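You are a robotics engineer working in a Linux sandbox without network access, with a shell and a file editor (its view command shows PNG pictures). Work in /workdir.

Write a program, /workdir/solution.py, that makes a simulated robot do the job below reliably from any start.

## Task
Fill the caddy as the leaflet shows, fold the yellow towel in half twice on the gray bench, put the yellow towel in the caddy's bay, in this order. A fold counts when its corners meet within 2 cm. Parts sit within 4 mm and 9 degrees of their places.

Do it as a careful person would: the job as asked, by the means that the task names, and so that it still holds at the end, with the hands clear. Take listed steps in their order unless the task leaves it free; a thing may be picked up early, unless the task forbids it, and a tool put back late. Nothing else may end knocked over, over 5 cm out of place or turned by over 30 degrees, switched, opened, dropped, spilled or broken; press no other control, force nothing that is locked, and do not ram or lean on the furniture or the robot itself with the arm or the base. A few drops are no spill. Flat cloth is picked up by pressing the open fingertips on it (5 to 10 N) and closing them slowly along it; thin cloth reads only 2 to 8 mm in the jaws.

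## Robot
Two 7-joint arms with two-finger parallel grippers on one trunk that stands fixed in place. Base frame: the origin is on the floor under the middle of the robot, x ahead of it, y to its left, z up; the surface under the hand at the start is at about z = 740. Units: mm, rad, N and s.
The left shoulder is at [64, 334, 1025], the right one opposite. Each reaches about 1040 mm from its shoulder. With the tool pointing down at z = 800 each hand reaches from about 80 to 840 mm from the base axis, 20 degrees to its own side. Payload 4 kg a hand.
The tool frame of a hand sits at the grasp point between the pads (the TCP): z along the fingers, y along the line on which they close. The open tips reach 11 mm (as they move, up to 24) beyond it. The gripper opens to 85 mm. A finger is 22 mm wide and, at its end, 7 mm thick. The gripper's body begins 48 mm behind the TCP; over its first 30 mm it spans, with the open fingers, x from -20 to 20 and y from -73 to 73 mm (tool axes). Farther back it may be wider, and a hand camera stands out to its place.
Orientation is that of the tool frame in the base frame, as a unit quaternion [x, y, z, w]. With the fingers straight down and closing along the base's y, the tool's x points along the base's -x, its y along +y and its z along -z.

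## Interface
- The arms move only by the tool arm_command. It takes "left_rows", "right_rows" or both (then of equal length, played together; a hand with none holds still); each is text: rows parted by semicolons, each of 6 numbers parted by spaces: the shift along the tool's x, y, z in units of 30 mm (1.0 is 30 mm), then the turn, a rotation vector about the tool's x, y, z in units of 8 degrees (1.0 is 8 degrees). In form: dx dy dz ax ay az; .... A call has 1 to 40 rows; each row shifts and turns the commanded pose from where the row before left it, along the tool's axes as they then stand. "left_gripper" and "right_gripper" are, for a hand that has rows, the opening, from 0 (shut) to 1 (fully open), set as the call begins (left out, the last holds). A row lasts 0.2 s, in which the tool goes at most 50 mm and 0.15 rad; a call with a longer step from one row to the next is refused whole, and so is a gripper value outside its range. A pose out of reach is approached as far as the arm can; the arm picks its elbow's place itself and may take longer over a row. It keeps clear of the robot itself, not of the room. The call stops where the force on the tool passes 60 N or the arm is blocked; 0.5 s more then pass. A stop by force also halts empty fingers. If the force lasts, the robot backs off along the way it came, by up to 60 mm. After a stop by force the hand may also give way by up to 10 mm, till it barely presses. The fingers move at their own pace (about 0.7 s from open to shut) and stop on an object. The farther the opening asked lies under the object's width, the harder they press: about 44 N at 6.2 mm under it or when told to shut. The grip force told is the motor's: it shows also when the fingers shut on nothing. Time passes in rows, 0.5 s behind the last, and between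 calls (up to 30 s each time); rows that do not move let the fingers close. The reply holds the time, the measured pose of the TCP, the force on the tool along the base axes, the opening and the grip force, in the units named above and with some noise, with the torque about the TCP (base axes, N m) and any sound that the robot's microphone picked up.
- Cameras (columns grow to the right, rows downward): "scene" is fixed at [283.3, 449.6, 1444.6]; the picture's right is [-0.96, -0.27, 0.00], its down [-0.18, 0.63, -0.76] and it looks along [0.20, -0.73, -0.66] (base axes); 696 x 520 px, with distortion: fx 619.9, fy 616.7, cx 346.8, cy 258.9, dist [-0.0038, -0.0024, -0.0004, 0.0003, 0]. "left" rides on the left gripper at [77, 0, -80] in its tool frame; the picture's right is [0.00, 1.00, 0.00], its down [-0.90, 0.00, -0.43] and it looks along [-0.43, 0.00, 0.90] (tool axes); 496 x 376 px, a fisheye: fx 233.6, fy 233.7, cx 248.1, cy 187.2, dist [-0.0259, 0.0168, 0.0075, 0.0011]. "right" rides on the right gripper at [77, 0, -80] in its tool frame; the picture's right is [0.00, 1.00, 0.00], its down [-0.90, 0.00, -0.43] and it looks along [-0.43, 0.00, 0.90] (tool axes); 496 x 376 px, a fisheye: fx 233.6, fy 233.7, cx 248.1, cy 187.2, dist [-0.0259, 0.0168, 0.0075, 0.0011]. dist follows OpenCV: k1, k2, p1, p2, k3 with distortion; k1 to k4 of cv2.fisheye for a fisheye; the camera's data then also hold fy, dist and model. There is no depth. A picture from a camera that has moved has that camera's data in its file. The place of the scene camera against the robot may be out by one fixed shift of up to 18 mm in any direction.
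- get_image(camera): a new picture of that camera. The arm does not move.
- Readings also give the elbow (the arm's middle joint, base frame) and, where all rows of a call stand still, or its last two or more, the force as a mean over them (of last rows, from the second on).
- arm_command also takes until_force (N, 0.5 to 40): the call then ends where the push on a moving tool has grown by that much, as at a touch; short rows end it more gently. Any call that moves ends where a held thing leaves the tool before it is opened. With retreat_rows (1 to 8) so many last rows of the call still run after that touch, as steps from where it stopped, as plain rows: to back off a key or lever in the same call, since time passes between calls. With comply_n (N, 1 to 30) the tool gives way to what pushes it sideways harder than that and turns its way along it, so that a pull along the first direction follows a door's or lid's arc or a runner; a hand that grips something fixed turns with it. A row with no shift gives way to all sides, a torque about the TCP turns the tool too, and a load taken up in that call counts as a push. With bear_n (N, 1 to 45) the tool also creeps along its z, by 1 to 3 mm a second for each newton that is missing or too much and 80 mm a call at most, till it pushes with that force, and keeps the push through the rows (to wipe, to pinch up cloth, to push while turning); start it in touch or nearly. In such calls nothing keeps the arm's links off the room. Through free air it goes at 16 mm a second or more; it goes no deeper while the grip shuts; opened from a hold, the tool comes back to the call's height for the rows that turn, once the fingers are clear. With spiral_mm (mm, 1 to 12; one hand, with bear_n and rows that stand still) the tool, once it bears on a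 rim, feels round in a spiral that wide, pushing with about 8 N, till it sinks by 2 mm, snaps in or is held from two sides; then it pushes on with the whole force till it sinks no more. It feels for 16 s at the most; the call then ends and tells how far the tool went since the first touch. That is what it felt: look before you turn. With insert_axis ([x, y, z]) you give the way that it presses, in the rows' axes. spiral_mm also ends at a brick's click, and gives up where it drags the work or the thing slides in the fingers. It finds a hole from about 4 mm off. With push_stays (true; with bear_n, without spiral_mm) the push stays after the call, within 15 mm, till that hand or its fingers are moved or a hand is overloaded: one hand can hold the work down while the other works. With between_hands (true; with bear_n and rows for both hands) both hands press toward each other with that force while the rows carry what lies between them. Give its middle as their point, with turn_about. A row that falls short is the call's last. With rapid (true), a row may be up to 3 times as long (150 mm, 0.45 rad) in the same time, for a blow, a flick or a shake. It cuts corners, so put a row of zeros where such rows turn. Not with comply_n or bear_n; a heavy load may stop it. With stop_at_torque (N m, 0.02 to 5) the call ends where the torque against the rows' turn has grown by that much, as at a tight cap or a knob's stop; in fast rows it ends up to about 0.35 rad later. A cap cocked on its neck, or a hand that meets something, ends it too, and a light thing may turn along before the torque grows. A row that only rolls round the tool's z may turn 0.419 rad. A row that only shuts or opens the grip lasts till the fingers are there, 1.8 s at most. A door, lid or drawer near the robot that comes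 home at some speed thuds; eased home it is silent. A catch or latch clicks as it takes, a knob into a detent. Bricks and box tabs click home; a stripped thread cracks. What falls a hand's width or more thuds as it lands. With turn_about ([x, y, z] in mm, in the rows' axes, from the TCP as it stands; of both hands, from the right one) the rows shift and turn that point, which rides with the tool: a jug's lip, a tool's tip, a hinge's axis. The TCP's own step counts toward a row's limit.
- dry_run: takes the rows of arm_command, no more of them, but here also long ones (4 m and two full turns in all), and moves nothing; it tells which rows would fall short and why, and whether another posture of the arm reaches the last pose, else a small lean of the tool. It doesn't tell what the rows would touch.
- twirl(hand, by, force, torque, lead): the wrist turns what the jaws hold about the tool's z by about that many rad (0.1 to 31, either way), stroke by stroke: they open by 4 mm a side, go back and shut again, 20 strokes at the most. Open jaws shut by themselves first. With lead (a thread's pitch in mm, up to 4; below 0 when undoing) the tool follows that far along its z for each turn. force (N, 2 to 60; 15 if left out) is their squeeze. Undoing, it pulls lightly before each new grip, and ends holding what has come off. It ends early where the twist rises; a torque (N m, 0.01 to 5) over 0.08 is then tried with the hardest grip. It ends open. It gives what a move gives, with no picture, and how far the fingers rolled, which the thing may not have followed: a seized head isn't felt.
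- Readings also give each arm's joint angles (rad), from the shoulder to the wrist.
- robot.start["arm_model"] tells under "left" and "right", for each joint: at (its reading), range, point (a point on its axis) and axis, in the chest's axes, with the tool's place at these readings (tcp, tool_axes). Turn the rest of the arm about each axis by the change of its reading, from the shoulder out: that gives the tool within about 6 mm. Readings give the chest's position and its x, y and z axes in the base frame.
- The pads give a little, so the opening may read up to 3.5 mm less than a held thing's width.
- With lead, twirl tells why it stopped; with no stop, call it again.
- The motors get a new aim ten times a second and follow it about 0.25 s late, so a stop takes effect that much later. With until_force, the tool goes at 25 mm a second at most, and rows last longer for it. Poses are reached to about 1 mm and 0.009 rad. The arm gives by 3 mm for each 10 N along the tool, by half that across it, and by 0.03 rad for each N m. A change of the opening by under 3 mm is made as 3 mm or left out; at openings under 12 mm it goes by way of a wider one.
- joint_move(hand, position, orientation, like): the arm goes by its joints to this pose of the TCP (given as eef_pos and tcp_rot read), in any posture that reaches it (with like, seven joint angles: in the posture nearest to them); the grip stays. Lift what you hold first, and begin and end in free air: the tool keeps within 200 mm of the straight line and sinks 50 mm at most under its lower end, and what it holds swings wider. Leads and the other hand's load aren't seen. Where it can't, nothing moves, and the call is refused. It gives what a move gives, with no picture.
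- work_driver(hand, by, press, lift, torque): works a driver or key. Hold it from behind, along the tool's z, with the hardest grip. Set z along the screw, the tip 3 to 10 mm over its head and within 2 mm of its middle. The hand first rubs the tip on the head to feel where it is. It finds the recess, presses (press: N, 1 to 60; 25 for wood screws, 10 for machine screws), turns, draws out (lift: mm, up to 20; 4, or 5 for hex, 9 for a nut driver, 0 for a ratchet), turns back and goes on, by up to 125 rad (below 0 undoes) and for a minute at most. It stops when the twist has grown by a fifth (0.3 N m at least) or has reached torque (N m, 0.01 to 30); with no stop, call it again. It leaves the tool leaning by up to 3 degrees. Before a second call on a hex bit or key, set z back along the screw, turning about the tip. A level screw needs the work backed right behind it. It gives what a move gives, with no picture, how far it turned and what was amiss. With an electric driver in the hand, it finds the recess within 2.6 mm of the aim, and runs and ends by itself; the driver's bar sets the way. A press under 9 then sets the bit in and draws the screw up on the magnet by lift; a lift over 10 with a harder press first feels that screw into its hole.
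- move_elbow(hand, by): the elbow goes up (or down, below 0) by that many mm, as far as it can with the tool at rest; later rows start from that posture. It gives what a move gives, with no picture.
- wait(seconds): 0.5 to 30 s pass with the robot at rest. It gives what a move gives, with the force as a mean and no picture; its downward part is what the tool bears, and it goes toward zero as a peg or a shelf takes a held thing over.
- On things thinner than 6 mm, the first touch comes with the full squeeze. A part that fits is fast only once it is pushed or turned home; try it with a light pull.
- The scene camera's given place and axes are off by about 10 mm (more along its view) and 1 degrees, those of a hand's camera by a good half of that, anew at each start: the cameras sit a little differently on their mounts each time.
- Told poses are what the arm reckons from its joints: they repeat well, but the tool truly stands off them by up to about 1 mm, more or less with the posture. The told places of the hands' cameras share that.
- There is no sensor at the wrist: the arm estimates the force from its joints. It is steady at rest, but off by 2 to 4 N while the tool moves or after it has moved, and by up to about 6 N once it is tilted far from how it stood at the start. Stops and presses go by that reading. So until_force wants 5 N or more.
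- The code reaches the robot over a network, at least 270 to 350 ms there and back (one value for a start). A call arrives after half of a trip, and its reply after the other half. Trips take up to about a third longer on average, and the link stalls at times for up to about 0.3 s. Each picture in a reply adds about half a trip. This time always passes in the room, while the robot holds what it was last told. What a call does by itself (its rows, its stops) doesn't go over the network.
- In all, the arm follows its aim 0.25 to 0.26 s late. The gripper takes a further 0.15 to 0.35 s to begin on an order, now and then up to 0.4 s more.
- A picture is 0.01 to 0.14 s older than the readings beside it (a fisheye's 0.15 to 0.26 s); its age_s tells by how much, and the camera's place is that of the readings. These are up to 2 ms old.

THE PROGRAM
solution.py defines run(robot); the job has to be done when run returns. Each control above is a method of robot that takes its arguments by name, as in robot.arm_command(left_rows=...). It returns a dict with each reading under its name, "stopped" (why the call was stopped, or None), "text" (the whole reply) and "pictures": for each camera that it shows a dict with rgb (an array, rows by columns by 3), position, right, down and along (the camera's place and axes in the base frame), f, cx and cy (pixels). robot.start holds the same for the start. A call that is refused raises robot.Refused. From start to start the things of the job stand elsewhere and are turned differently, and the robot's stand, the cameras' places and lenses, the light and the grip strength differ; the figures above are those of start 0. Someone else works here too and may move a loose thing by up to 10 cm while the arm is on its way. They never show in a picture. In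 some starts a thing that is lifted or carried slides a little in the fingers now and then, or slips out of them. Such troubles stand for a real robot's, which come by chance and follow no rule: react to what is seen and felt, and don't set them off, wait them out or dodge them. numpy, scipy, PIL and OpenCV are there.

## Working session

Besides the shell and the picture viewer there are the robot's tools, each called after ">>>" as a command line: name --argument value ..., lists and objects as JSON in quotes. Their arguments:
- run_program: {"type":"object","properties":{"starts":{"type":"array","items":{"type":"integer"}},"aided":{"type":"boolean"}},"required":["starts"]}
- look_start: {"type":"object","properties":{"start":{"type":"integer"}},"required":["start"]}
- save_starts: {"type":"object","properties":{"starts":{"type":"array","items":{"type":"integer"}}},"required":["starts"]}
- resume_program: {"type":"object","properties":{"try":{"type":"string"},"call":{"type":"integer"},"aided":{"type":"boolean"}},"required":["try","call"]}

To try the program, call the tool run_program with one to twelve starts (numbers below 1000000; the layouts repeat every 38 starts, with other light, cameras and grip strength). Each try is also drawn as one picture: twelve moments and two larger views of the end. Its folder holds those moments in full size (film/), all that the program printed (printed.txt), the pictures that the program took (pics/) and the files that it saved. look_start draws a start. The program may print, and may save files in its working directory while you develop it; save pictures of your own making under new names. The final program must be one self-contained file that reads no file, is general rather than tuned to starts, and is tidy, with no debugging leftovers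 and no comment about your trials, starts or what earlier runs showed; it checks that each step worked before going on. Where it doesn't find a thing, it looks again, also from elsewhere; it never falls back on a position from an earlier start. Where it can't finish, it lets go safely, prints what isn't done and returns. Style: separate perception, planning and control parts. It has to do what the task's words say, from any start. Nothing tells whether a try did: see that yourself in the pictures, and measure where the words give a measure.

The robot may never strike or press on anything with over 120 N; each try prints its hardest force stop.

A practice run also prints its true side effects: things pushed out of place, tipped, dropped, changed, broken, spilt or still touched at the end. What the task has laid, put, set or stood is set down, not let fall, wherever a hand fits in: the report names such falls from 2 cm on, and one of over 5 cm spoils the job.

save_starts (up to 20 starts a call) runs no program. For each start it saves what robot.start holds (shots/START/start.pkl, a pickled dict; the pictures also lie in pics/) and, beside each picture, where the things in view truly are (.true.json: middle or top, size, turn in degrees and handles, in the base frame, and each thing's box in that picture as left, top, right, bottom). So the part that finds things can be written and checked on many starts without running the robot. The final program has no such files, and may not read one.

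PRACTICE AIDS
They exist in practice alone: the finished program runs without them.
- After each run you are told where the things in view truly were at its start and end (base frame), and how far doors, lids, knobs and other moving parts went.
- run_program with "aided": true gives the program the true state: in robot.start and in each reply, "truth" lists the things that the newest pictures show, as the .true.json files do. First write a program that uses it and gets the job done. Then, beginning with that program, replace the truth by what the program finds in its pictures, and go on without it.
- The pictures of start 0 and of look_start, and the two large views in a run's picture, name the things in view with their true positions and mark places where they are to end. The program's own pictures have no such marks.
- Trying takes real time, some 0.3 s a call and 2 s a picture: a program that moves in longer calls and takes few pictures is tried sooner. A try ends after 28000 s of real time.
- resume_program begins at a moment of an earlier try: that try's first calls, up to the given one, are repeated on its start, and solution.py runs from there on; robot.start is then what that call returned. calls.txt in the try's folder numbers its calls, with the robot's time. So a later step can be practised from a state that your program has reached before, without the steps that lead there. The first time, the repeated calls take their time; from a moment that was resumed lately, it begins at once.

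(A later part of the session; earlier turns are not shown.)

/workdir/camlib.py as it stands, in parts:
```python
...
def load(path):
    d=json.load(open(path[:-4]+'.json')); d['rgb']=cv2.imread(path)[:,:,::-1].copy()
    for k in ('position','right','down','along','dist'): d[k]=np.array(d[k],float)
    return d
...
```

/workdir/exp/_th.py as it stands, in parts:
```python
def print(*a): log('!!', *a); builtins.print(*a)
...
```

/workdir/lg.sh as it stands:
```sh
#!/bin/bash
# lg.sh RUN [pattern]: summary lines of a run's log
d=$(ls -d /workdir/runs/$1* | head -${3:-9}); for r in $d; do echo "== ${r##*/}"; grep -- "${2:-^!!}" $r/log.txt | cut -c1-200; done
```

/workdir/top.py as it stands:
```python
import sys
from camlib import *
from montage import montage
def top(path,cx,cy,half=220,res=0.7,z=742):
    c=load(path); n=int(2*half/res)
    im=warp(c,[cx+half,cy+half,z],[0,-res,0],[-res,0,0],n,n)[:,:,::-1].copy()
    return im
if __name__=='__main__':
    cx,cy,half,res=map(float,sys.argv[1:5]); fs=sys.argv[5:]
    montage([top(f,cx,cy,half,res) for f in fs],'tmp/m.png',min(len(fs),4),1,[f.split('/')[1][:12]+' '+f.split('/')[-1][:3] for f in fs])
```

```bash
cd /workdir && ls runs | tr '\n' ' ' && for r in 025 026 027 028 029 030 031 032 033 034 035 036 037 038 039 040; do ./lg.sh $r '^!!' 2>/dev/null | cut -c1-220 | head -22; done | head -220
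```

```text
003_start0 004_start0 004_start11 004_start7 005_start0 005_start11 005_start7 006_start0 006_start11 006_start7 007_start0 007_start11 007_start7 008_start0 008_start11 008_start14 008_start7 009_start7 010_start7 011_start0 011_start13 011_start18 011_start2 011_start21 011_start26 011_start29 011_start30 011_start31 011_start4 011_start8 011_start9 012_start29 013_start29 014_start11 015_start0 015_start11 015_start26 015_start9 016_start0 016_start9 017_start0 017_start11 017_start26 017_start9 018_start7 019_start7 020_start7 021_start7 022_start7 023_start7 024_start7 025_start7 026_start7 027_start7 028_start7 029_start7 030_start7 031_start7 032_start7 033_start7 034_start7 035_start13 035_start21 035_start30 035_start7 036_start13 036_start21 036_start30 036_start7 037_start20 037_start21 037_start7 037_start8 038_start20 038_start21 038_start7 038_start8 039_start8 040_start8 041_start8 042_start7 043_start8 044_start7 045_start13 045_start26 045_start3 045_start9 046_start13 046_start22 046_start29 046_start3 047_start13 047_start22 047_start29 047_start3 == 025_start7
!! [3.1 2.2 3.1 2.5 3.1 2.  3.1]
!! pinch 2.5 1.1 765.9 765.7
!! hang w 2.5 0.8 C [[378, 221, 1035], [409, 220, 753], [720, 220, 787], [684, 231, 1044]] [0.09]
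!! laid w 2.5 0.8 C [[380, -125, 806], [397, 144, 741], [712, 115, 741], [680, -114, 807]] [0.86]
!! target [698.   94.2 772. ] [406.9 121.  772. ]
!! folded w 2.5 0.8 C [[396, 119, 742], [399, 131, 741], [716, 122, 741], [709, 95, 748]] [0.48]
!! opened w 28.3 27.9 C [[394, 120, 742], [399, 130, 741], [714, 123, 741], [706, 106, 743]] [0.49]
!! fold1 w 28.3 85.1 C [[396, 125, 742], [399, 131, 741], [714, 123, 741], [706, 112, 745]] [0.49]
== 026_start7
!! pinch 10.4 3.2 [555.1 105.  767.9] [555.5   3.7 765.9]
!! hang w 10.4 3.2 C [[427, 82, 782], [423, 65, 753], [443, 66, 757], [433, 102, 792]] [0.1]
!! laid w 10.4 3.2 C [[482, 85, 741], [459, 52, 742], [474, 58, 741], [511, 103, 755]] [0.24]
!! opened w 16.3 16.3 C [[482, 86, 741], [459, 52, 742], [474, 58, 741], [511, 104, 754]] [0.24]
!! fold2 w 16.3 85.1 C [[494, 95, 743], [466, 56, 742], [480, 61, 741], [516, 105, 754]] [0.29]
!! spread 71.02816342831905
== 027_start7
!! same 10.1
!! shift 9.1
!! yaw 9.1
!! tilt 3.6
!! hang w 3.6 3.2 C [[416, 105, 790], [418, 105, 771], [423, 104, 773], [433, 106, 793]] [0.09]
!! laid w 4.0 3.2 C [[492, 114, 746], [477, 108, 742], [481, 108, 741], [508, 123, 749]] [0.23]
!! opened w 15.6 16.3 C [[498, 119, 747], [482, 113, 742], [484, 112, 741], [511, 125, 750]] [0.23]
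!! fold2 w 15.6 85.1 C [[508, 127, 746], [492, 123, 742], [494, 121, 741], [522, 133, 750]] [0.27]
!! spread 32.61901286060018
== 028_start7
!! pinch (np.float64(765.1), np.float64(764.0)) 2.5 2.1 [430.1 110.9 767.1] [430.7   3.8 765.8]
!! pinched w 2.5 2.1 C [[431, 122, 743], [427, 124, 740], [707, 128, 741], [699, 117, 744]] [0.45]
!! hang w 2.5 2.1 C [[398, 122, 1060], [361, -18, 934], [394, 51, 742], [402, 107, 775]] [0.1]
!! laid w 2.5 2.1 C [[694, 122, 816], [629, -71, 741], [418, 41, 742], [457, 106, 758]] [0.47]
!! folded w 2.5 2.1 C [[468, 123, 749], [573, -47, 741], [414, 37, 742], [458, 111, 750]] [0.29]
!! opened w 40.5 40.1 C [[449, 122, 754], [574, -47, 741], [414, 35, 742], [454, 113, 754]] [0.3]
!! fold2 w 40.5 85.1 C [[442, 124, 744], [574, -47, 741], [414, 35, 742], [453, 115, 751]] [0.3]
!! spread 216
== 029_start7
!! 7 54 [(-4, 16, 0, 0.5), (-4, 16, 3, 0.5)]
!!     before R 85.1 [396, 125, 742] [399, 131, 741]  L 28.3 [706, 112, 745] [714, 123, 741]
!!     pinch  R 4.0 [443, 129, 742] [441, 128, 741]  L 4.4 [669, 108, 769] [682, 119, 741]
!!     up 12 R 2.9 [445, 125, 747] [417, 123, 741]  L 4.4 [667, 108, 775] [677, 120, 746]
!!     up 70 R 2.9 [459, 129, 813] [407, 133, 741]  L 4.4 [654, 107, 839] [664, 120, 810]
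!! 15 44 [(-4, 16, 0, 0.5), (-4, 16, 0, 0)]
!!     before R 54.3 [402, 135, 745] [369, 132, 741]  L 54.0 [672, 143, 746] [680, 139, 741]
!!     pinch  R 3.6 [394, 147, 757] [394, 131, 741]  L 4.0 [645, 125, 769] [646, 139, 742]
!!     up 12 R 3.6 [392, 143, 757] [387, 128, 741]  L 4.0 [643, 127, 771] [644, 141, 744]
!!     up 70 R 3.6 [422, 143, 826] [410, 131, 810]  L 4.0 [630, 125, 839] [631, 139, 812]
!! 7 66 [(-4, 16, 0, 0.5), (-4, 16, 0, 0)]
!!     before R 43.5 [401, 149, 750] [379, 135, 741]  L 44.1 [675, 141, 754] [675, 141, 741]
!!     pinch  R 3.6 [408, 144, 756] [405, 131, 740]  L 4.8 [615, 132, 764] [615, 140, 743]
!!     up 12 R 3.6 [405, 143, 761] [405, 130, 741]  L 4.8 [612, 132, 771] [612, 141, 750]
!!     up 70 R 3.6 [419, 145, 825] [420, 132, 804]  L 4.8 [602, 133, 836] [603, 141, 815]
!! end R 67.3 [393, 154, 746] [378, 133, 741]  L 66.3 [654, 141, 769] [651, 149, 741]
== 030_start7
!! pinch 10.4 3.6 [553.2 106.6 767.4] [555.3   2.6 766.2]
!! pinched w 10.4 3.6 C [[427, 125, 742], [429, 129, 741], [688, 124, 741], [678, 113, 745]] [0.41]
!! hang w 4.4 3.6 C [[416, 133, 782], [421, 135, 783], [427, 128, 775], [439, 119, 790]] [0.08]
!! laid w 4.4 3.6 C [[502, 135, 741], [510, 138, 742], [506, 134, 741], [553, 129, 748]] [0.21]
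!! opened w 16.3 15.6 C [[501, 135, 741], [510, 138, 742], [506, 134, 741], [552, 130, 748]] [0.22]
!! fold2 w 16.3 85.1 C [[536, 153, 747], [532, 150, 743], [528, 146, 741], [574, 140, 749]] [0.26]
!! spread 47
== 031_start7
!! pinch 4.4 5.5 [549.  106.3 767.1] [550.3   2.7 766.4]
!! pinched w 4.4 5.5 C [[427, 127, 742], [428, 130, 741], [688, 125, 741], [670, 117, 743]] [0.41]
!! hang w 4.4 3.2 C [[305, 129, 703], [311, 131, 697], [314, 126, 681], [320, 128, 701]] [0.06]
!! laid w 4.4 3.2 C [[425, 124, 748], [422, 126, 745], [408, 121, 742], [428, 133, 751]] [0.25]
!! opened w 15.6 16.0 C [[424, 124, 748], [421, 126, 746], [408, 121, 742], [427, 132, 752]] [0.25]
!! SHORT ['right hand out of reach, approached as far as the arm can: row 1 (row 1: joint 4, 6 at its end (1 is at the shoulder); short by 7.0 mm and 0.0 rad)']
!! SHORT ['right hand out of reach, approached as far as the arm can: row 1 (row 1: joint 6 at its end (1 is at the shoulder); short by 6.0 mm and 0.0 rad)']
!! fold2 w 15.6 85.1 C [[424, 124, 748], [422, 126, 746], [408, 121, 742], [428, 132, 752]] [0.27]
!! spread 25
== 032_start7
!! pinch (np.float64(762.1), np.float64(761.8)) 4.0 3.2 [439.9 108.3 767. ] [440.4   0.5 765.7]
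!! pinched w 4.0 3.2 C [[438, 124, 745], [439, 126, 741], [706, 128, 741], [698, 117, 744]] [0.43]
!! hang w 4.0 2.9 C [[318, 124, 969], [319, 126, 965], [298, 119, 678], [321, 142, 702]] [0.06]
!! laid w 3.6 2.9 C [[687, 123, 792], [689, 125, 788], [429, 122, 745], [459, 157, 755]] [0.44]
!! folded w 3.6 2.9 C [[481, 123, 758], [482, 126, 754], [429, 122, 744], [459, 157, 755]] [0.28]
!! opened w 50.0 50.0 C [[460, 122, 757], [461, 123, 745], [429, 122, 741], [459, 157, 755]] [0.28]
!! fold2 w 50.0 85.1 C [[460, 121, 759], [461, 123, 745], [429, 122, 741], [459, 157, 755]] [0.28]
!! spread 48
== 033_start7
!! crease 568.0 48.5
!! pinched w 15.6 4.0 C [[428, 130, 748], [423, 135, 746], [408, 132, 744], [428, 141, 751]] [0.24]
!! at rim w 15.6 3.6 C [[684, 31, 745], [654, 47, 747], [644, 69, 745], [662, 56, 752]] [0.25]
!! in w 15.6 3.6 C [[729, -135, 747], [698, -116, 759], [691, -107, 782], [706, -108, 771]] [0.27]
!! end w 15.6 84.7 C [[729, -135, 748], [698, -115, 759], [691, -107, 782], [706, -108, 770]] [0.28]
!! spread 58
== 034_start7
!! down 85.7 [[-108, 66, 748], [-110, 68, 746], [-124, 63, 742], [-103, 74, 752]] 25
!! pinched 6.1 [[-66, 65, 750], [-77, 72, 746], [-91, 67, 742], [-70, 79, 750]] 26
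!! up 5.1 [[-70, 62, 748], [-81, 70, 746], [-97, 69, 744], [-76, 79, 752]] 28
!! turned 5.1 [[-75, 57, 748], [-84, 63, 748], [-100, 60, 746], [-89, 69, 748]] 25
!! at rim 5.1 [[-51, 61, 747], [-57, 68, 747], [-72, 65, 744], [-60, 74, 745]] 21
!! in 5.1 [[-71, 63, 755], [-82, 66, 754], [-99, 63, 753], [-92, 68, 753]] 27
!! end 84.7 [[-62, 65, 755], [-72, 67, 754], [-89, 63, 753], [-83, 68, 753]] 27
== 035_start13
== 035_start21
== 035_start30
== 035_start7
== 036_start13
!! STEP fetch #9 t21.2
!!   look#12 area 0.20 cut 0 C [[94,18,1],[39,73,24],[188,31,1],[194,-59,3]]
!!   pinch r w3.1 at[83,17] corner 15
!!   look#31 area 0.25 cut 0 C [[344,107,1],[412,93,1],[276,175,1],[145,124,1]]
!! STEP open_out #31 t74.8
!! towel: the fingers did not catch it
!!   look#44 area 0.27 cut 0 C [[343,107,1],[413,91,1],[274,173,1],[139,126,1]]
!! STEP open_out #44 t111.9
!!   pinch l w2.7 at[131,75] corner 47
!!   look#54 area 0.19 cut 135 C [[191,319,15],[222,232,2],[273,350,18],[367,375,24]]
!!   look#61 area 0.37 cut 0 C [[190,317,15],[223,232,2],[271,349,18],[357,372,20]]
!!   pinch l w2.4 at[394,438] corner 64
!!   look#72 area 0.17 cut 104 C [[296,270,1],[206,247,1],[311,302,2],[438,356,1]]
!!   look#79 area 0.39 cut 0 C [[297,270,1],[206,247,1],[309,301,3],[462,358,1]]
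!!   pinch l w3.1 at[251,373] corner 72
!! towel: it slipped from the fingers
!! STEP fetch #90 t231.4
!!   look#95 area 0.38 cut 0 C [[302,273,1],[193,346,14],[271,363,1],[418,433,1]]
!!   pinch r w2.4 at[251,282] corner 50
!!   look#106 area 0.24 cut 0 C [[352,86,2],[230,100,1],[93,144,7],[277,147,2]]
!! STEP open_out #106 t272.8
== 037_start20
!!   look#20 area 0.23 cut 0 C [[166,-20,1],[132,57,28],[265,-7,1],[258,-115,1]]
!! STEP open_out #20 t44.0
!!   pinch r w2.4 at[147,43] corner 35
!!   tip [-36,20,-374] true [-30,26,-378]
!!   caught l w2.8 L354 corner3 [14,0,26] z [1148,1386,1121,1026]
!!   tip [25,-56,-340] true [24,-59,-345]
!!   caught r w1.6 L321 corner1 [24,-1,-3] z [1174,1056,1185,1380]
!!   look#50 area 0.47 cut 76 C [[115,200,4],[327,-5,3],[134,191,4],[290,403,10]]
!! towel: the fingers did not catch it
!! FAILED 
== 037_start21
!!   look#20 area 0.21 cut 0 C [[217,44,1],[201,127,26],[326,36,1],[277,-47,1]]
!! STEP open_out #20 t45.9
!!   pinch r w4.9 at[217,112] corner 32
!!   tip None true [-39,30,-273]
!!   tip [-15,-29,-232] true [-39,30,-273]
!!   caught l w2.8 L216 corner2 [35,32,14] z [1300,1379,1150,1122]
!!   tip [-6,12,-201] true [-2,10,-206]
!!   caught r w7.3 L183 corner1 [15,-3,32] z [1250,1199,1353,1344]
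!!   tip None true [-12,42,-239]
!!   tip None true [-13,43,-239]
== 038_start20
!!   look#20 area 0.23 cut 0 C [[166,-20,1],[132,57,28],[265,-7,1],[258,-115,1]]
!! STEP open_out #20 t44.9
!!   pinch r w2.4 at[144,44] corner 18
!!   tip [-21,31,-366] true [-21,47,-389]
!!   caught l w2.0 L367 corner3 [18,0,32] z [1139,1386,1113,1008]
!!   tip [-6,-82,-303] true [-5,-88,-327]
!!   caught r w2.4 L311 corner1 [22,1,-2] z [1160,1072,1194,1376]
!!   spread 416 of 426
!!   look#54 area 0.50 cut 66 C [[110,183,4],[330,9,20],[144,234,2],[290,429,6]]
!!   pinch r w2.0 at[130,190] corner 19
!!   spread 281 of 301
!!   look#69 area 0.70 cut 0 C [[331,12,21],[56,74,1],[143,188,1],[302,314,27]]
!! STEP open_out #69 t162.3
!!   pinch r w2.0 at[78,87] corner 9
!!   tip [-46,11,-354] true [-40,41,-377]
!!   caught l w1.6 L357 corner3 [16,0,19] z [1134,1394,1155,1025]
!!   tip [0,-49,-307] true [1,-34,-330]
!!   caught r w2.4 L308 corner1 [12,17,42] z [1148,1075,1181,1379]
!!   spread 413 of 426
!!   look#103 area 0.52 cut 68 C [[101,196,1],[310,5,17],[159,218,2],[290,423,16]]
!!   pinch r w2.0 at[121,200] corner 12
== 039_start8
!!   panel#2 f0 [609,60] 6 L [313.9 289.9] W [290.4 295. ] stray [3,2,4,3] blunt [3,3,2,6] C [[158,146,1],[141,-131,12],[-143,-146,8],[-159,147,2]] [278,284,293,317]
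!! STEP lay_anew #2 t196.5
!!   pinch l w1.5 at[57,247] corner 7 r w2.1 at[98,-15] corner 14
!!   panel#15 f0 [599,83] 3 L [312.9 312. ] W [289.9 293.1] stray [8,9,11,12] blunt [10,1,12,2] C [[-156,150,1],[-143,-130,1],[153,-149,3],[144,130,13]] [279,281,297,301]
!! STEP lay_anew #15 t230.0
!!   pinch l w2.5 at[53,280] corner 17 r w1.1 at[75,20] corner 3
!!   look#28 area 0.48 cut 0 C [[352,297,25],[105,289,2],[8,211,1],[73,274,14]]
!! STEP open_out #28 t267.3
!!   pinch l w3.6 at[14,223] corner 13
!! towel: the hands did not get it to its place: stopped in row 3 (left hand): the held thing left the tool; the commanded pose is now the measured one
!!   look#43 area 0.48 cut 0 C [[346,293,26],[98,288,2],[15,207,1],[65,274,13]]
!! STEP open_out #43 t307.6
!!   pinch l w7.2 at[16,215] corner 8
!! towel: the hands did not get it to its place: stopped in row 5 (left hand): the held thing left the tool; the commanded pose is now the measured one
!! STEP fetch #56 t344.6
!!   look#58 area 0.46 cut 0 C [[335,292,24],[86,281,2],[-21,241,-36],[54,268,12]]
!!   pinch r w2.1 at[15,205] corner 58
!! towel: the hands did not get it to its place: stopped in row 3 (right hand): the held thing left the tool; the commanded pose is now the measured one
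!!   look#72 area 0.47 cut 0 C [[331,286,26],[83,282,2],[-15,236,-38],[50,270,11]]
!! FAILED 
== 040_start8
!!   panel#2 f0 [610,60] 6 L [314.  290.2] W [290.6 295. ] stray [2,2,4,3] blunt [2,3,2,6] C [[158,147,1],[141,-130,12],[-143,-146,8],[-159,147,2]] [278,284,293,317]
!! STEP lay_anew #2 t196.5
!! towel: the fingers did not catch it
!!   look#21 area 0.82 cut 0 C [[356,295,1],[372,18,12],[87,-24,6],[46,262,2]]
!! STEP lay_anew #21 t241.9
!!   pinch l w2.5 at[63,252] corner 10 r w2.5 at[102,-13] corner 8
!!   look#37 area 0.59 cut 0 C [[55,296,1],[77,17,1],[324,12,3],[322,303,7]]
!! STEP open_out #37 t285.3
!!   pinch r w2.5 at[83,30] corner 7
!!   tip [1,37,-330] true [-10,50,-348]
!!   caught l w2.5 L331 corner3 [1,-3,34] z [1199,1382,1127,1062]
!!   tip [15,-41,-328] true [11,-33,-341]
!!   caught r w2.5 L329 corner1 [18,8,8] z [1166,1051,1183,1393]
!!   look#78 area 0.49 cut 28 C [[115,173,1],[330,1,4],[129,207,1],[286,387,1]]
!!   pinch r w2.1 at[136,178] corner 16
!!   panel#93 f0 [587,85] -10 L [250.  309.3] W [272.6 325. ] stray [11,7,8,9] blunt [2,11,10,10] C [[158,-133,4],[-130,-155,12],[-134,157,1],[77,148,4]] [211,288,293,312]
!! STEP lay_anew #93 t430.6
!!   pinch l w1.5 at[99,317] corner 13 r w1.5 at[50,38] corner 14
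!!   panel#107 f0 [577,97] -4 L [288.8 291.7] W [304.2 314.9] stray [5,2,3,4] blunt [1,3,2,3] C [[-144,-156,7],[149,-149,1],[135,152,25],[-144,159,2]] [280,293,302,316]
!! STEP fold_sheet #107 t465.0
!!   pinch l w2.5 at[194,310] corner 114 r w2.5 at[174,29] corner 118
```

```bash
cd /workdir && python3 - <<'E'
import pickle
r=pickle.load(open('runs/047_start22/rec.pkl','rb'))
for x in r[-1:]:
    for t in x['truth']:
        if 'towel' in t['name'] or 'caddy' in t['name']: print(t)
E
ls runs/047_start22; cat src/15_models.py | head -70
```

```text
{'name': 'green caddy', 'centre': [501.0, -236.0, 755.0], 'size': [212.0, 312.0, 30.0], 'yaw': -86.0, 'tilt': 0, 'foot_top_z': [740.0, 770.0]}
{'name': 'yellow towel', 'centre': [554.0, -220.0, 755.0], 'corners': [[464.0, -167.0, 747.0], [516.0, -305.0, 755.0], [615.0, -287.0, 758.0], [608.0, -138.0, 747.0]], 'top_z': 789.0, 'own_corners': [[616.0, -152.0, 763.0], [601.0, -135.0, 754.0], [606.0, -139.0, 753.0], [608.0, -138.0, 747.0]], 'lies_open': 0.22}
{'name': "caddy's bay", 'top': [556.0, -232.0, 746.0], 'size': [198.0, 188.0], 'yaw': -86.0}
calls.txt
film
film.png
log.txt
pics
printed.txt
rec.pkl
scene.pkl
solution.py
trace.pkl
# ============================================================================
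# Models: the shapes of the things and of the hand
# ============================================================================

BENCH_Z = 740.0
BENCH_SIZE = (780.0, 1380.0)
WALL_TOP = 1500.0
SAFE_Z = 1040.0                # at this height a hand may swing freely
HANDY_PLACE = vec(520, -500)   # where the right hand works most freely

# The caddy's frame stands on the bench in its middle; x points from the insert to the bay.
CADDY_HALF = (156.0, 106.0)
WALL = 6.0
RIM_Z, INSERT_Z, FLOOR_Z = BENCH_Z + 30, BENCH_Z + 20.5, BENCH_Z + 6
INSERT_END = -40.0
BAY_MIDDLE = vec(55, 0, 0)

# The drying board's frame stands on the bench in its middle; x points to the rack of ribs.
BOARD_HALF = (165.0, 80.0)
BOARD_Z, RACK_Z = BENCH_Z + 9, BENCH_Z + 29
RACK = (38.0, 158.0, -50.0, 50.0)
BRUSH_BLOCK = (-150.0, -120.0, 25.0, 55.0)

# The leaflet's frame stands on the bench under its middle; x points away from the reader.
LEAFLET_HALF = (97.0, 210.0)
LEAFLET_HEIGHT = 265.0

# The towel's sides, and by what they are divided after no, one and two folds.
TOWEL = (317.0, 294.0)
FOLDED = ((1, 1), (1, 2), (2, 2))

SIDES = {"left": 1, "right": -1}
BLADE_LENGTH = 80.0
FULL_OPENING = 85.0
CAMERA_AT = vec(77, 0, -80)
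CAMERA_AIM = unit(vec(-0.3, 0, 0.95))  # a line of sight well clear of the fingers


def turned(*profile):
    """Vertices of a round convex piece from (radius, height) pairs."""
    angles = np.linspace(0, 2 * np.pi, 24, endpoint=False)
    return np.vstack([np.c_[r * np.cos(angles), r * np.sin(angles), np.full(24, z)] for r, z in profile])


def box_corners(x0, x1, y0, y1, z0, z1):
    return np.array(list(itertools.product((x0, x1), (y0, y1), (z0, z1))), float)


def rib_blade():
    outline = ((-40, 0), (-40, 21), (-28, 39), (-19, 48.5), (-11, 50.5), (28, 54.5), (34, 53.7),
               (38, 51), (40, 46), (40, 21), (40, 0))
    return np.array([(x, y, z) for y, z in outline for x in (-3, 3)], float)


@dataclass(frozen=True, eq=False)
class Part:
    """A part of the kit. Its frame stands in the middle of its foot, turned like the caddy's."""
    name: str
    pieces: tuple      # convex pieces as (vertices, colour)
    hole: tuple        # x, y and the half sizes of its hole in the caddy's frame
    turns: int         # how many ways round it fits its hole; 0 if it is round
    holds: tuple       # heights at which the pads may hold it, and its width there; the best first
    lying: float       # tilt of its axis when it lies on its side
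    stand: tuple = ()  # x, y of its stand on the drying board

    @property
    def vertices(self):
        return np.vstack([vertices for vertices, _ in self.pieces])

    @property
```

View /workdir/runs/047_start22/film.png

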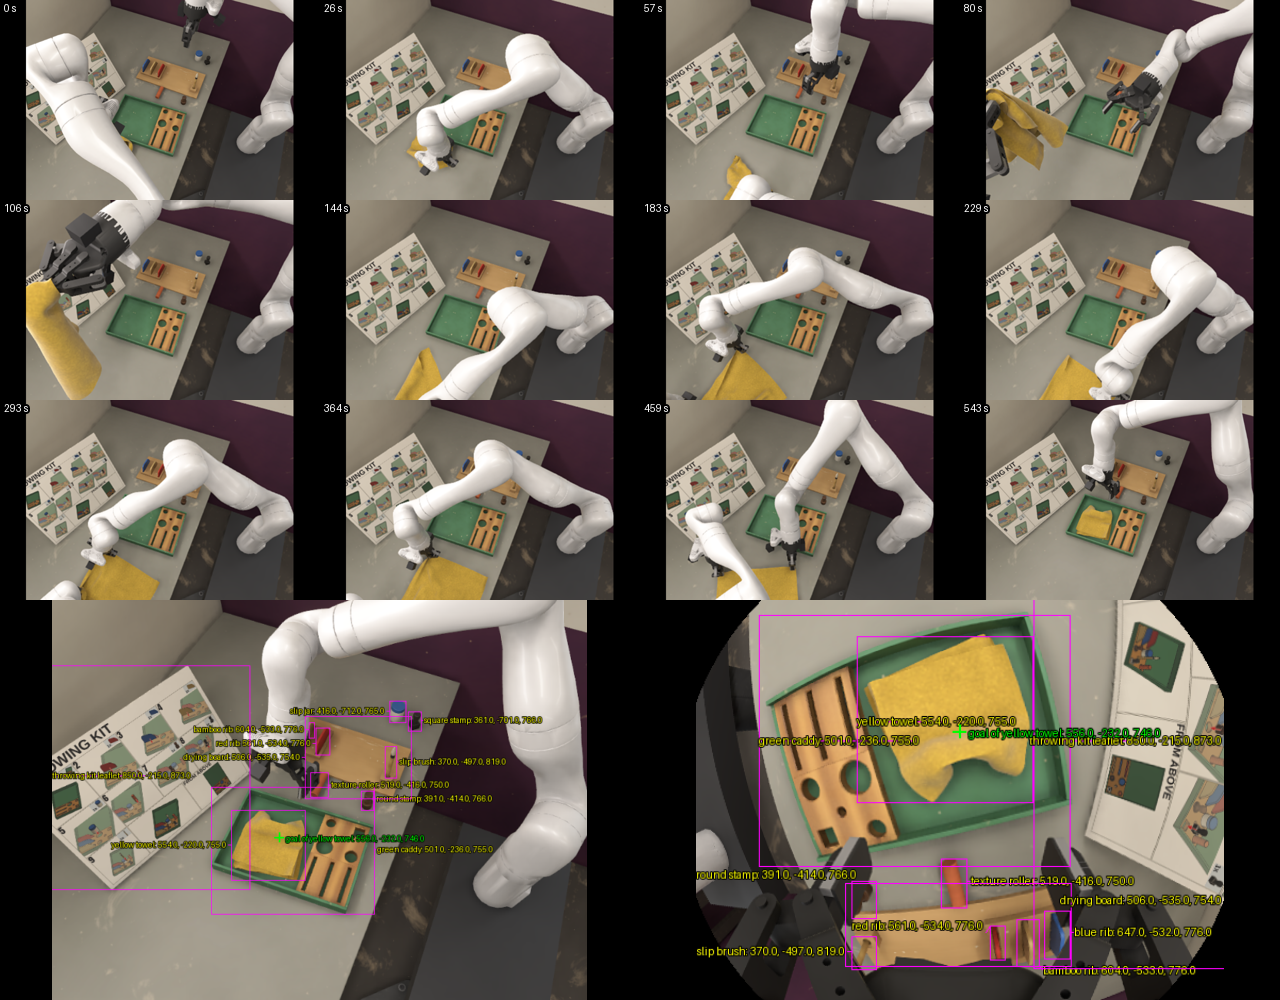

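```bash
cd /workdir && cat tmp/top.py tmp/zc.py tmp/mv.py; python3 tmp/top.py 3 047_start22:170,184,198,210 047_start29:179,193
```

```text
import sys; sys.path.insert(0,'/workdir')
from dev import *
# top.py cols run:n,n ... : rectified views with true corners
ims=[];L=[]
for a in sys.argv[2:]:
    run,ns=a.split(':'); d=pickle.load(open(f'runs/{run}/scene.pkl','rb')); sc=Scene(d['bench'],*[Pose(*f) for f in d['frames']]); S=Site(sc)
    for v in views(run,'right',d['mount']):
        if v.n in eval(ns+','):
            im=plane(v,Pose(S.corner),-30,480,-30,500,1.5,4).copy()
            for k,c in enumerate(v.truth.get('yellow towel',{}).get('own_corners',[])):
                q=v.on_level(v.project(np.array(c,float)),744)-S.corner; cv2.putText(im,str(k),(int((500-q[1])/1.5)-3,int((480-q[0])/1.5)+3),0,0.4,(255,0,0),1)
            ims.append(im); L.append(f'{run[4:]} {v.n}')
show(ims,int(sys.argv[1]),min(1.5,1300/353/int(sys.argv[1])),L)
import sys; sys.path.insert(0,'/workdir')
from dev import *
# zc.py cols run:n:k ... : zoom on true corner k in picture n
ims=[];L=[]
for a in sys.argv[2:]:
    run,n,k=a.split(':'); v=[v for v in views(run) if v.n==int(n)][0]
    c=np.array(v.truth['yellow towel']['own_corners'][int(k)],float); u=v.project(c); r=int(45*233/distance(c,v.tool.apply(CAMERA_AT)))+4
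    x,y=int(u[0]),int(u[1]); im=np.pad(np.float32(v.rgb),((80,80),(80,80),(0,0)))[y+80-r:y+80+r,x+80-r:x+80+r]
    im=cv2.resize(im,(340,340),interpolation=cv2.INTER_CUBIC); lo,hi=np.percentile(im,(1,99.5)); im=np.uint8(np.clip((im-lo)/(hi-lo)*255,0,255)).copy()
    cv2.circle(im,(170,170),3,(255,0,0),1); ims.append(im); L.append(f'{a} z{c[2]-740:.0f}')
show(ims,int(sys.argv[1]),1,L)
import sys; sys.path.insert(0,'/workdir')
from dev import *
# mv.py cols scale run:slice ...
ims=[];L=[]
for a in sys.argv[3:]:
    run,ns=a.split(':',1); V=views(run)
    V=eval('V['+ns+']') if ':' in ns else [v for v in V if v.n in eval(ns+',')]
    ims+=[v.rgb for v in V]; L+=[f'{run[4:]} {v.side[0]}{v.n}' for v in V]
show(ims,int(sys.argv[1]),float(sys.argv[2]),L)
```

View /workdir/tmp/m.png

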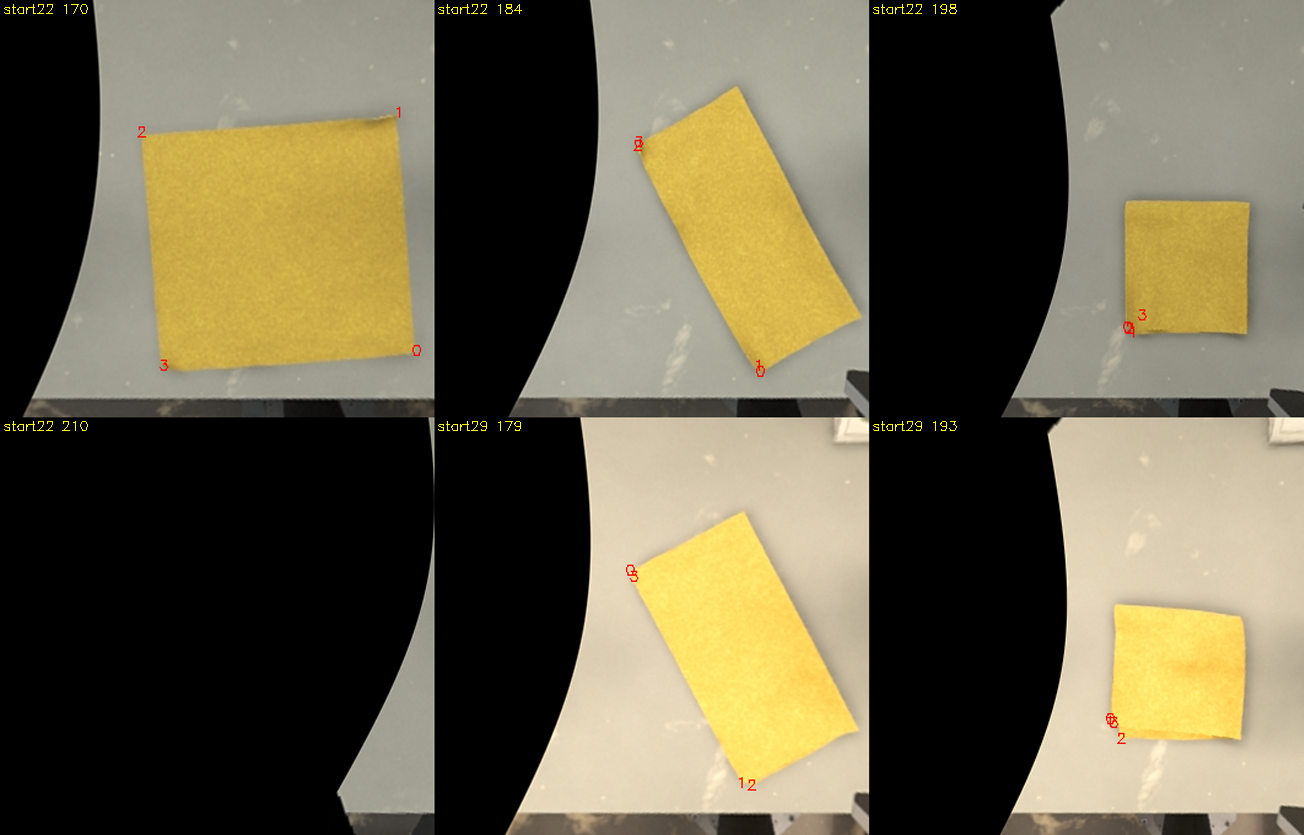

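```bash
cd /workdir && cat tmp/trace.py; python3 tmp/trace.py 047_start22 170 198; python3 tmp/trace.py 047_start29 165 193; python3 tmp/trace.py 047_start13 167 202; for r in 041 042 043 044 045 046; do ./lg.sh $r 'panel#[0-9]* f[12]\|DONE' ; done
```

```text
import sys; sys.path.insert(0,'/workdir')
from dev import *
# trace.py run first last : corners in the frame between the hands
T=pickle.load(open(glob.glob(f'runs/{sys.argv[1]}*/trace.pkl')[0],'rb'))
I=lambda a: str(np.round(a).astype(int).tolist()).replace(', ',',')
for t in T:
    if int(sys.argv[2])<=t['n']<=int(sys.argv[3]):
        P=[Pose(t[h][0],Rotation.from_quat(t[h][1]).as_matrix()).apply(vec(0,0,fingertip_reach(t[h][2]))) for h in ('left','right')]
        s,half=pair_pinch(*[at_height(p,740) for p in P]); F=Pose(s.point,rot_z(s.direction))
        print(t['n'],t['t'],f'dir{s.direction:.0f} half{half:.0f} z',I([p[2]-740 for p in P]),'w',t['left'][2],t['right'][2],I(F.local(t['C'])))
171 431.1 dir9 half244 z [252,100] w 27.8 50.0 [[-141,-246,11],[145,-266,13],[170,44,5],[-113,56,13]]
172 433.7 dir4 half143 z [101,101] w 49.6 50.0 [[-140,-156,11],[146,-154,13],[147,158,5],[-137,148,13]]
173 435.1 dir4 half143 z [53,53] w 49.6 50.0 [[-140,-156,11],[146,-154,13],[147,157,5],[-136,148,13]]
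174 437.9 dir4 half143 z [8,8] w 49.6 50.0 [[-140,-155,11],[145,-154,13],[147,158,5],[-137,148,13]]
175 439.9 dir4 half143 z [1,1] w 49.6 50.3 [[-141,-155,11],[145,-155,13],[147,156,5],[-136,148,13]]
176 446.0 dir4 half142 z [1,1] w 3.0 3.0 [[-123,-159,10],[127,-158,13],[130,158,4],[-120,148,13]]
177 448.0 dir4 half142 z [1,2] w 3.0 3.7 [[-124,-158,10],[127,-158,13],[130,158,4],[-120,148,13]]
178 449.4 dir4 half142 z [1,1] w 3.0 2.2 [[-124,-158,10],[126,-158,13],[130,158,4],[-120,148,13]]
179 458.7 dir-62 half144 z [9,9] w 3.0 2.2 [[-125,-154,18],[-125,-155,1],[-130,155,1],[-123,151,14]]
180 460.1 dir-62 half144 z [9,8] w 15.5 16.3 [[-125,-154,18],[-125,-155,1],[-130,154,1],[-122,152,14]]
181 462.3 dir-60 half142 z [100,98] w 15.5 16.3 [[-143,-149,18],[-143,-150,1],[-140,160,1],[-132,156,14]]
182 465.8 dir-1 half258 z [249,98] w 15.5 16.3 [[-79,-139,18],[-80,-139,1],[186,17,1],[188,9,14]]
183 468.7 dir9 half219 z [249,227] w 15.5 85.1 [[-148,-158,18],[-149,-157,1],[141,-50,1],[141,-58,14]]
185 474.2 dir14 half224 z [249,100] w 15.5 69.9 [[-180,-139,18],[-181,-138,1],[117,-57,1],[117,-65,14]]
186 477.1 dir30 half60 z [100,100] w 70.7 69.9 [[-149,72,18],[-150,72,1],[159,69,1],[156,62,14]]
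187 478.5 dir30 half61 z [53,52] w 70.7 69.9 [[-149,73,18],[-150,73,1],[160,69,1],[156,61,14]]
188 481.3 dir29 half61 z [8,8] w 70.7 69.9 [[-149,71,18],[-150,71,1],[159,70,1],[156,63,14]]
189 483.9 dir30 half60 z [2,3] w 69.9 70.7 [[-148,71,19],[-150,72,1],[159,68,1],[155,61,14]]
190 487.5 dir30 half59 z [2,2] w 4.8 3.3 [[-119,68,20],[-121,72,1],[125,69,1],[121,61,15]]
191 495.3 dir-0 half60 z [7,6] w 4.4 3.3 [[-124,68,22],[-129,69,7],[-125,72,5],[-110,60,1]]
192 496.9 dir-0 half62 z [6,7] w 15.5 16.3 [[-124,67,22],[-129,67,7],[-125,71,6],[-110,58,1]]
193 499.3 dir-0 half66 z [96,95] w 15.5 16.3 [[-138,72,21],[-147,69,7],[-143,73,6],[-128,60,1]]
194 502.3 dir12 half234 z [251,95] w 15.5 16.3 [[-105,-70,21],[-115,-71,7],[-110,-68,6],[-98,-84,1]]
195 504.9 dir6 half312 z [251,184] w 15.5 16.3 [[-74,-1,21],[-83,-3,7],[-79,1,6],[-65,-14,1]]
197 510.6 dir1 half222 z [251,166] w 15.5 85.1 [[-45,-96,21],[-54,-99,7],[-50,-95,6],[-35,-108,1]]
166 398.7 dir7 half251 z [250,100] w 27.5 49.9 [[-118,49,1],[-156,-239,6],[152,-287,5],[195,4,1]]
167 401.3 dir0 half133 z [100,100] w 49.6 49.9 [[-155,149,1],[-156,-142,6],[156,-149,5],[161,145,1]]
168 402.5 dir-0 half134 z [52,52] w 49.6 49.9 [[-156,148,1],[-156,-143,6],[156,-150,5],[160,144,1]]
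169 405.3 dir0 half134 z [8,7] w 49.6 49.9 [[-155,149,1],[-156,-142,6],[156,-150,5],[161,144,1]]
170 407.4 dir0 half133 z [1,1] w 49.9 50.5 [[-156,148,1],[-157,-143,6],[155,-150,5],[160,144,1]]
171 413.4 dir0 half133 z [1,1] w 2.9 2.9 [[-136,151,1],[-138,-143,6],[137,-151,1],[141,144,1]]
172 415.3 dir0 half133 z [1,2] w 4.1 4.1 [[-137,151,1],[-138,-142,6],[137,-152,1],[142,144,1]]
173 416.8 dir0 half133 z [1,1] w 2.3 2.3 [[-137,151,1],[-138,-142,6],[137,-152,1],[142,144,1]]
174 425.8 dir-62 half134 z [8,7] w 2.3 2.3 [[-140,151,3],[-143,-141,6],[-135,-152,1],[-140,143,1]]
175 427.2 dir-62 half134 z [8,8] w 16.5 15.7 [[-140,149,3],[-140,-143,6],[-132,-154,1],[-140,141,1]]
176 429.4 dir-59 half132 z [103,98] w 16.5 16.5 [[-142,158,3],[-157,-134,6],[-150,-145,1],[-143,150,1]]
177 432.8 dir-0 half255 z [248,98] w 16.5 16.5 [[174,18,3],[-83,-121,6],[-89,-133,1],[167,14,1]]
178 435.6 dir8 half218 z [248,228] w 16.5 85.3 [[135,-43,3],[-141,-140,6],[-148,-151,1],[127,-46,1]]
180 441.1 dir14 half227 z [248,100] w 16.5 70.5 [[111,-45,3],[-172,-117,6],[-181,-128,1],[103,-47,1]]
181 444.0 dir28 half67 z [100,100] w 69.9 70.5 [[153,82,3],[-139,83,6],[-150,75,1],[145,82,1]]
182 445.3 dir28 half67 z [53,53] w 69.9 70.5 [[153,81,3],[-139,83,6],[-150,76,1],[145,81,1]]
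183 448.2 dir28 half67 z [8,8] w 69.9 70.5 [[153,82,3],[-139,83,6],[-150,75,1],[145,81,1]]
184 450.2 dir28 half65 z [2,3] w 71.3 71.3 [[152,81,3],[-140,83,6],[-151,75,1],[144,81,1]]
185 453.8 dir29 half64 z [1,3] w 3.5 3.2 [[120,80,3],[-112,80,7],[-126,74,1],[115,79,1]]
186 461.2 dir0 half66 z [7,5] w 4.1 3.5 [[-110,84,1],[-111,81,11],[-134,69,1],[-116,79,1]]
187 463.5 dir1 half67 z [9,5] w 15.9 15.9 [[-109,86,1],[-112,82,10],[-132,72,1],[-114,81,1]]
188 465.7 dir1 half71 z [96,94] w 15.9 15.7 [[-108,101,1],[-110,97,11],[-132,88,1],[-113,96,2]]
189 468.7 dir12 half237 z [250,93] w 15.9 15.7 [[-72,-48,1],[-75,-51,11],[-98,-55,1],[-78,-51,2]]
190 471.1 dir9 half330 z [250,183] w 15.9 15.7 [[-57,43,1],[-60,39,11],[-83,34,1],[-63,39,2]]
192 477.2 dir2 half223 z [250,166] w 15.9 85.3 [[-21,-70,1],[-23,-74,11],[-45,-82,1],[-26,-75,2]]
168 426.1 dir9 half248 z [250,100] w 40.5 49.6 [[-152,-236,6],[-100,48,1],[191,2,11],[146,-265,10]]
169 428.5 dir-0 half133 z [100,100] w 50.3 49.6 [[-152,-146,6],[-148,143,1],[147,145,11],[147,-125,10]]
170 429.8 dir-1 half133 z [53,52] w 50.3 49.6 [[-152,-147,6],[-149,142,1],[146,145,11],[147,-125,10]]
171 432.6 dir-1 half133 z [9,8] w 50.3 49.6 [[-152,-146,6],[-148,143,1],[147,145,11],[147,-125,10]]
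172 434.6 dir-0 half132 z [1,1] w 50.3 50.3 [[-153,-146,6],[-148,143,1],[147,144,11],[146,-126,10]]
173 440.8 dir-1 half132 z [2,1] w 4.8 5.1 [[-136,-148,4],[-130,144,1],[138,151,6],[129,-132,12]]
174 442.7 dir-1 half132 z [2,1] w 5.1 4.4 [[-137,-146,5],[-131,142,1],[139,150,6],[130,-131,12]]
175 444.1 dir-0 half132 z [2,1] w 2.4 2.4 [[-138,-146,5],[-131,142,1],[138,151,6],[130,-131,12]]
176 453.1 dir-62 half133 z [8,7] w 2.4 2.4 [[-140,-144,19],[-135,144,1],[-132,153,7],[-131,-129,8]]
177 454.6 dir-62 half134 z [8,7] w 15.6 15.6 [[-140,-144,19],[-135,144,1],[-132,153,7],[-130,-129,8]]
178 456.8 dir-62 half133 z [99,98] w 15.6 15.6 [[-157,-144,19],[-151,144,1],[-149,153,7],[-148,-128,8]]
179 460.4 dir-0 half256 z [251,98] w 15.6 15.6 [[-85,-123,19],[170,11,1],[179,13,7],[-67,-124,8]]
180 463.3 dir9 half219 z [251,228] w 15.6 85.3 [[-143,-142,19],[130,-50,1],[139,-49,7],[-125,-146,8]]
182 468.9 dir14 half227 z [251,100] w 15.6 70.0 [[-175,-120,19],[105,-53,1],[114,-53,7],[-158,-125,8]]
183 471.7 dir27 half66 z [100,101] w 70.0 70.0 [[-145,79,19],[143,78,1],[152,76,7],[-129,70,8]]
184 473.2 dir28 half65 z [53,53] w 70.0 70.0 [[-145,80,19],[143,78,1],[152,76,7],[-129,70,8]]
185 476.1 dir28 half66 z [8,8] w 70.0 70.0 [[-145,79,19],[142,78,1],[152,75,7],[-129,70,8]]
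186 478.1 dir28 half65 z [2,2] w 71.7 72.1 [[-145,80,19],[143,77,1],[152,75,7],[-130,70,8]]
187 481.8 dir29 half63 z [2,2] w 4.1 6.5 [[-110,79,23],[113,74,2],[134,69,6],[-101,69,9]]
188 483.8 dir28 half63 z [2,1] w 4.1 20.4 [[-110,76,22],[112,77,2],[135,72,6],[-102,67,9]]
189 489.7 dir29 half63 z [2,4] w 4.1 6.1 [[-110,79,23],[112,74,2],[135,69,6],[-101,69,9]]
190 490.9 dir29 half63 z [2,2] w 4.1 6.5 [[-110,78,23],[112,75,2],[135,70,6],[-102,68,9]]
191 492.5 dir29 half63 z [2,3] w 4.1 6.5 [[-110,78,23],[112,75,2],[135,70,6],[-102,68,9]]
192 493.5 dir29 half63 z [2,2] w 4.1 6.5 [[-110,78,23],[113,75,2],[135,69,6],[-102,68,9]]
193 495.1 dir29 half63 z [2,3] w 4.1 6.5 [[-110,78,23],[113,75,2],[135,69,6],[-102,68,9]]
194 496.1 dir29 half63 z [2,2] w 4.1 6.5 [[-110,78,23],[113,75,2],[135,69,6],[-102,68,9]]
195 503.6 dir-1 half66 z [9,5] w 4.1 6.8 [[-113,83,24],[-104,82,9],[-145,55,1],[-109,74,5]]
196 505.5 dir-1 half67 z [7,6] w 16.0 16.0 [[-114,83,23],[-104,81,9],[-146,54,1],[-110,73,5]]
197 507.8 dir-1 half70 z [97,94] w 16.0 15.6 [[-132,83,23],[-122,83,9],[-164,56,1],[-128,75,5]]
198 510.6 dir13 half236 z [251,95] w 16.0 15.6 [[-94,-56,23],[-84,-59,9],[-131,-75,1],[-92,-65,5]]
199 513.3 dir5 half307 z [251,185] w 16.0 15.6 [[-55,6,23],[-45,4,9],[-89,-18,1],[-52,-4,5]]
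201 519.2 dir2 half222 z [251,167] w 16.0 85.3 [[-40,-82,23],[-30,-83,9],[-73,-107,1],[-36,-91,5]]
== 041_start8
!!   panel#15 f1 [597,44] 28 L [313.4 317. ] W [130.7 135.7] stray [3,4,3,7] blunt [5,1,2,1] C [[-150,66,20],[-155,51,12],[159,62,1],[159,64,2]] [2,17]
!!   panel#30 f2 [607,-13] 1 L [171.3 158.2] W [148.1 143.9] stray [9,10,6,6] blunt [3,12,2,9] C [[-75,72,14],[-88,57,9],[-79,69,3],[-56,74,1]] [37]
!!   panel#41 f2 [720,-322] -8 L [155.5 136.8] W [159.3 138.1] stray [9,8,16,9] blunt [11,7,0,4] C [[72,60,21],[57,77,18],[66,78,10],[68,61,7]] [23]
!! DONE 23 [[129,65,21],[115,82,18],[124,82,10],[125,65,7]]
== 042_start7
!!   panel#30 f1 [538,75] 28 L [296.4 292.1] W [156.7 153.9] stray [8,7,3,2] blunt [2,11,0,3] C [[150,77,4],[-146,68,1],[-150,46,1],[146,41,1]] [22,36]
!!   panel#43 f2 [502,63] -1 L [154.2 144.1] W [153.2 162.2] stray [10,9,4,4] blunt [1,15,2,5] C [[-53,83,1],[-66,67,14],[-67,64,4],[-58,74,16]] [24]
== 043_start8
!!   panel#17 f1 [596,45] 26 L [314.2 314.9] W [149.8 130. ] stray [4,5,7,4] blunt [6,2,4,3] C [[-158,58,9],[-159,64,6],[157,73,1],[156,67,4]] [7,7]
!!   panel#30 f2 [552,43] 1 L [156.2 160.1] W [145.3 144.5] stray [3,7,7,3] blunt [4,3,10,2] C [[-79,66,14],[-76,70,9],[-76,72,4],[-66,73,1]] [20]
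!!   panel#41 f2 [715,-318] -1 L [148.9 154.2] W [121.  146.1] stray [4,9,9,4] blunt [4,4,13,1] C [[72,62,21],[75,59,18],[78,60,12],[75,59,9]] [13]
!! DONE 13 [[116,78,21],[119,76,18],[122,77,12],[119,76,9]]
== 044_start7
!!   panel#30 f1 [543,73] 27 L [293.3 297.3] W [142.4 158.4] stray [5,4,5,5] blunt [1,6,1,3] C [[151,70,4],[-143,75,3],[-146,72,5],[149,56,1]] [5,14]
== 045_start13
== 045_start26
== 045_start3
== 045_start9
== 046_start13
== 046_start22
== 046_start29
!!   panel#94 f1 m0.24 [539,15] 27 L [295.7 290.7] W [157.6 157.5] stray [3,2,3,2] blunt [1,4,1,1] C [[-148,73,1],[128,61,1],[148,80,4],[-150,77,2]] [4,27]
!!   panel#111 f2 m0.98 [565,-86] 1 L [162.5 147.1] W [158.8 157.4] stray [14,14,4,3] blunt [2,17,5,6] C [[-84,61,5],[-65,67,12],[-64,81,1],[-68,78,13]] [29]
!!   panel#124 f2 m1.30 [618,-330] -21 L [153.8 154.3] W [154.2 114.6] stray [9,8,7,9] blunt [12,1,2,2] C [[58,76,14],[66,57,18],[77,61,7],[70,64,21]] [26]
!! DONE 26 [[101,92,14],[111,73,18],[122,78,7],[115,80,21]]
== 046_start3
```

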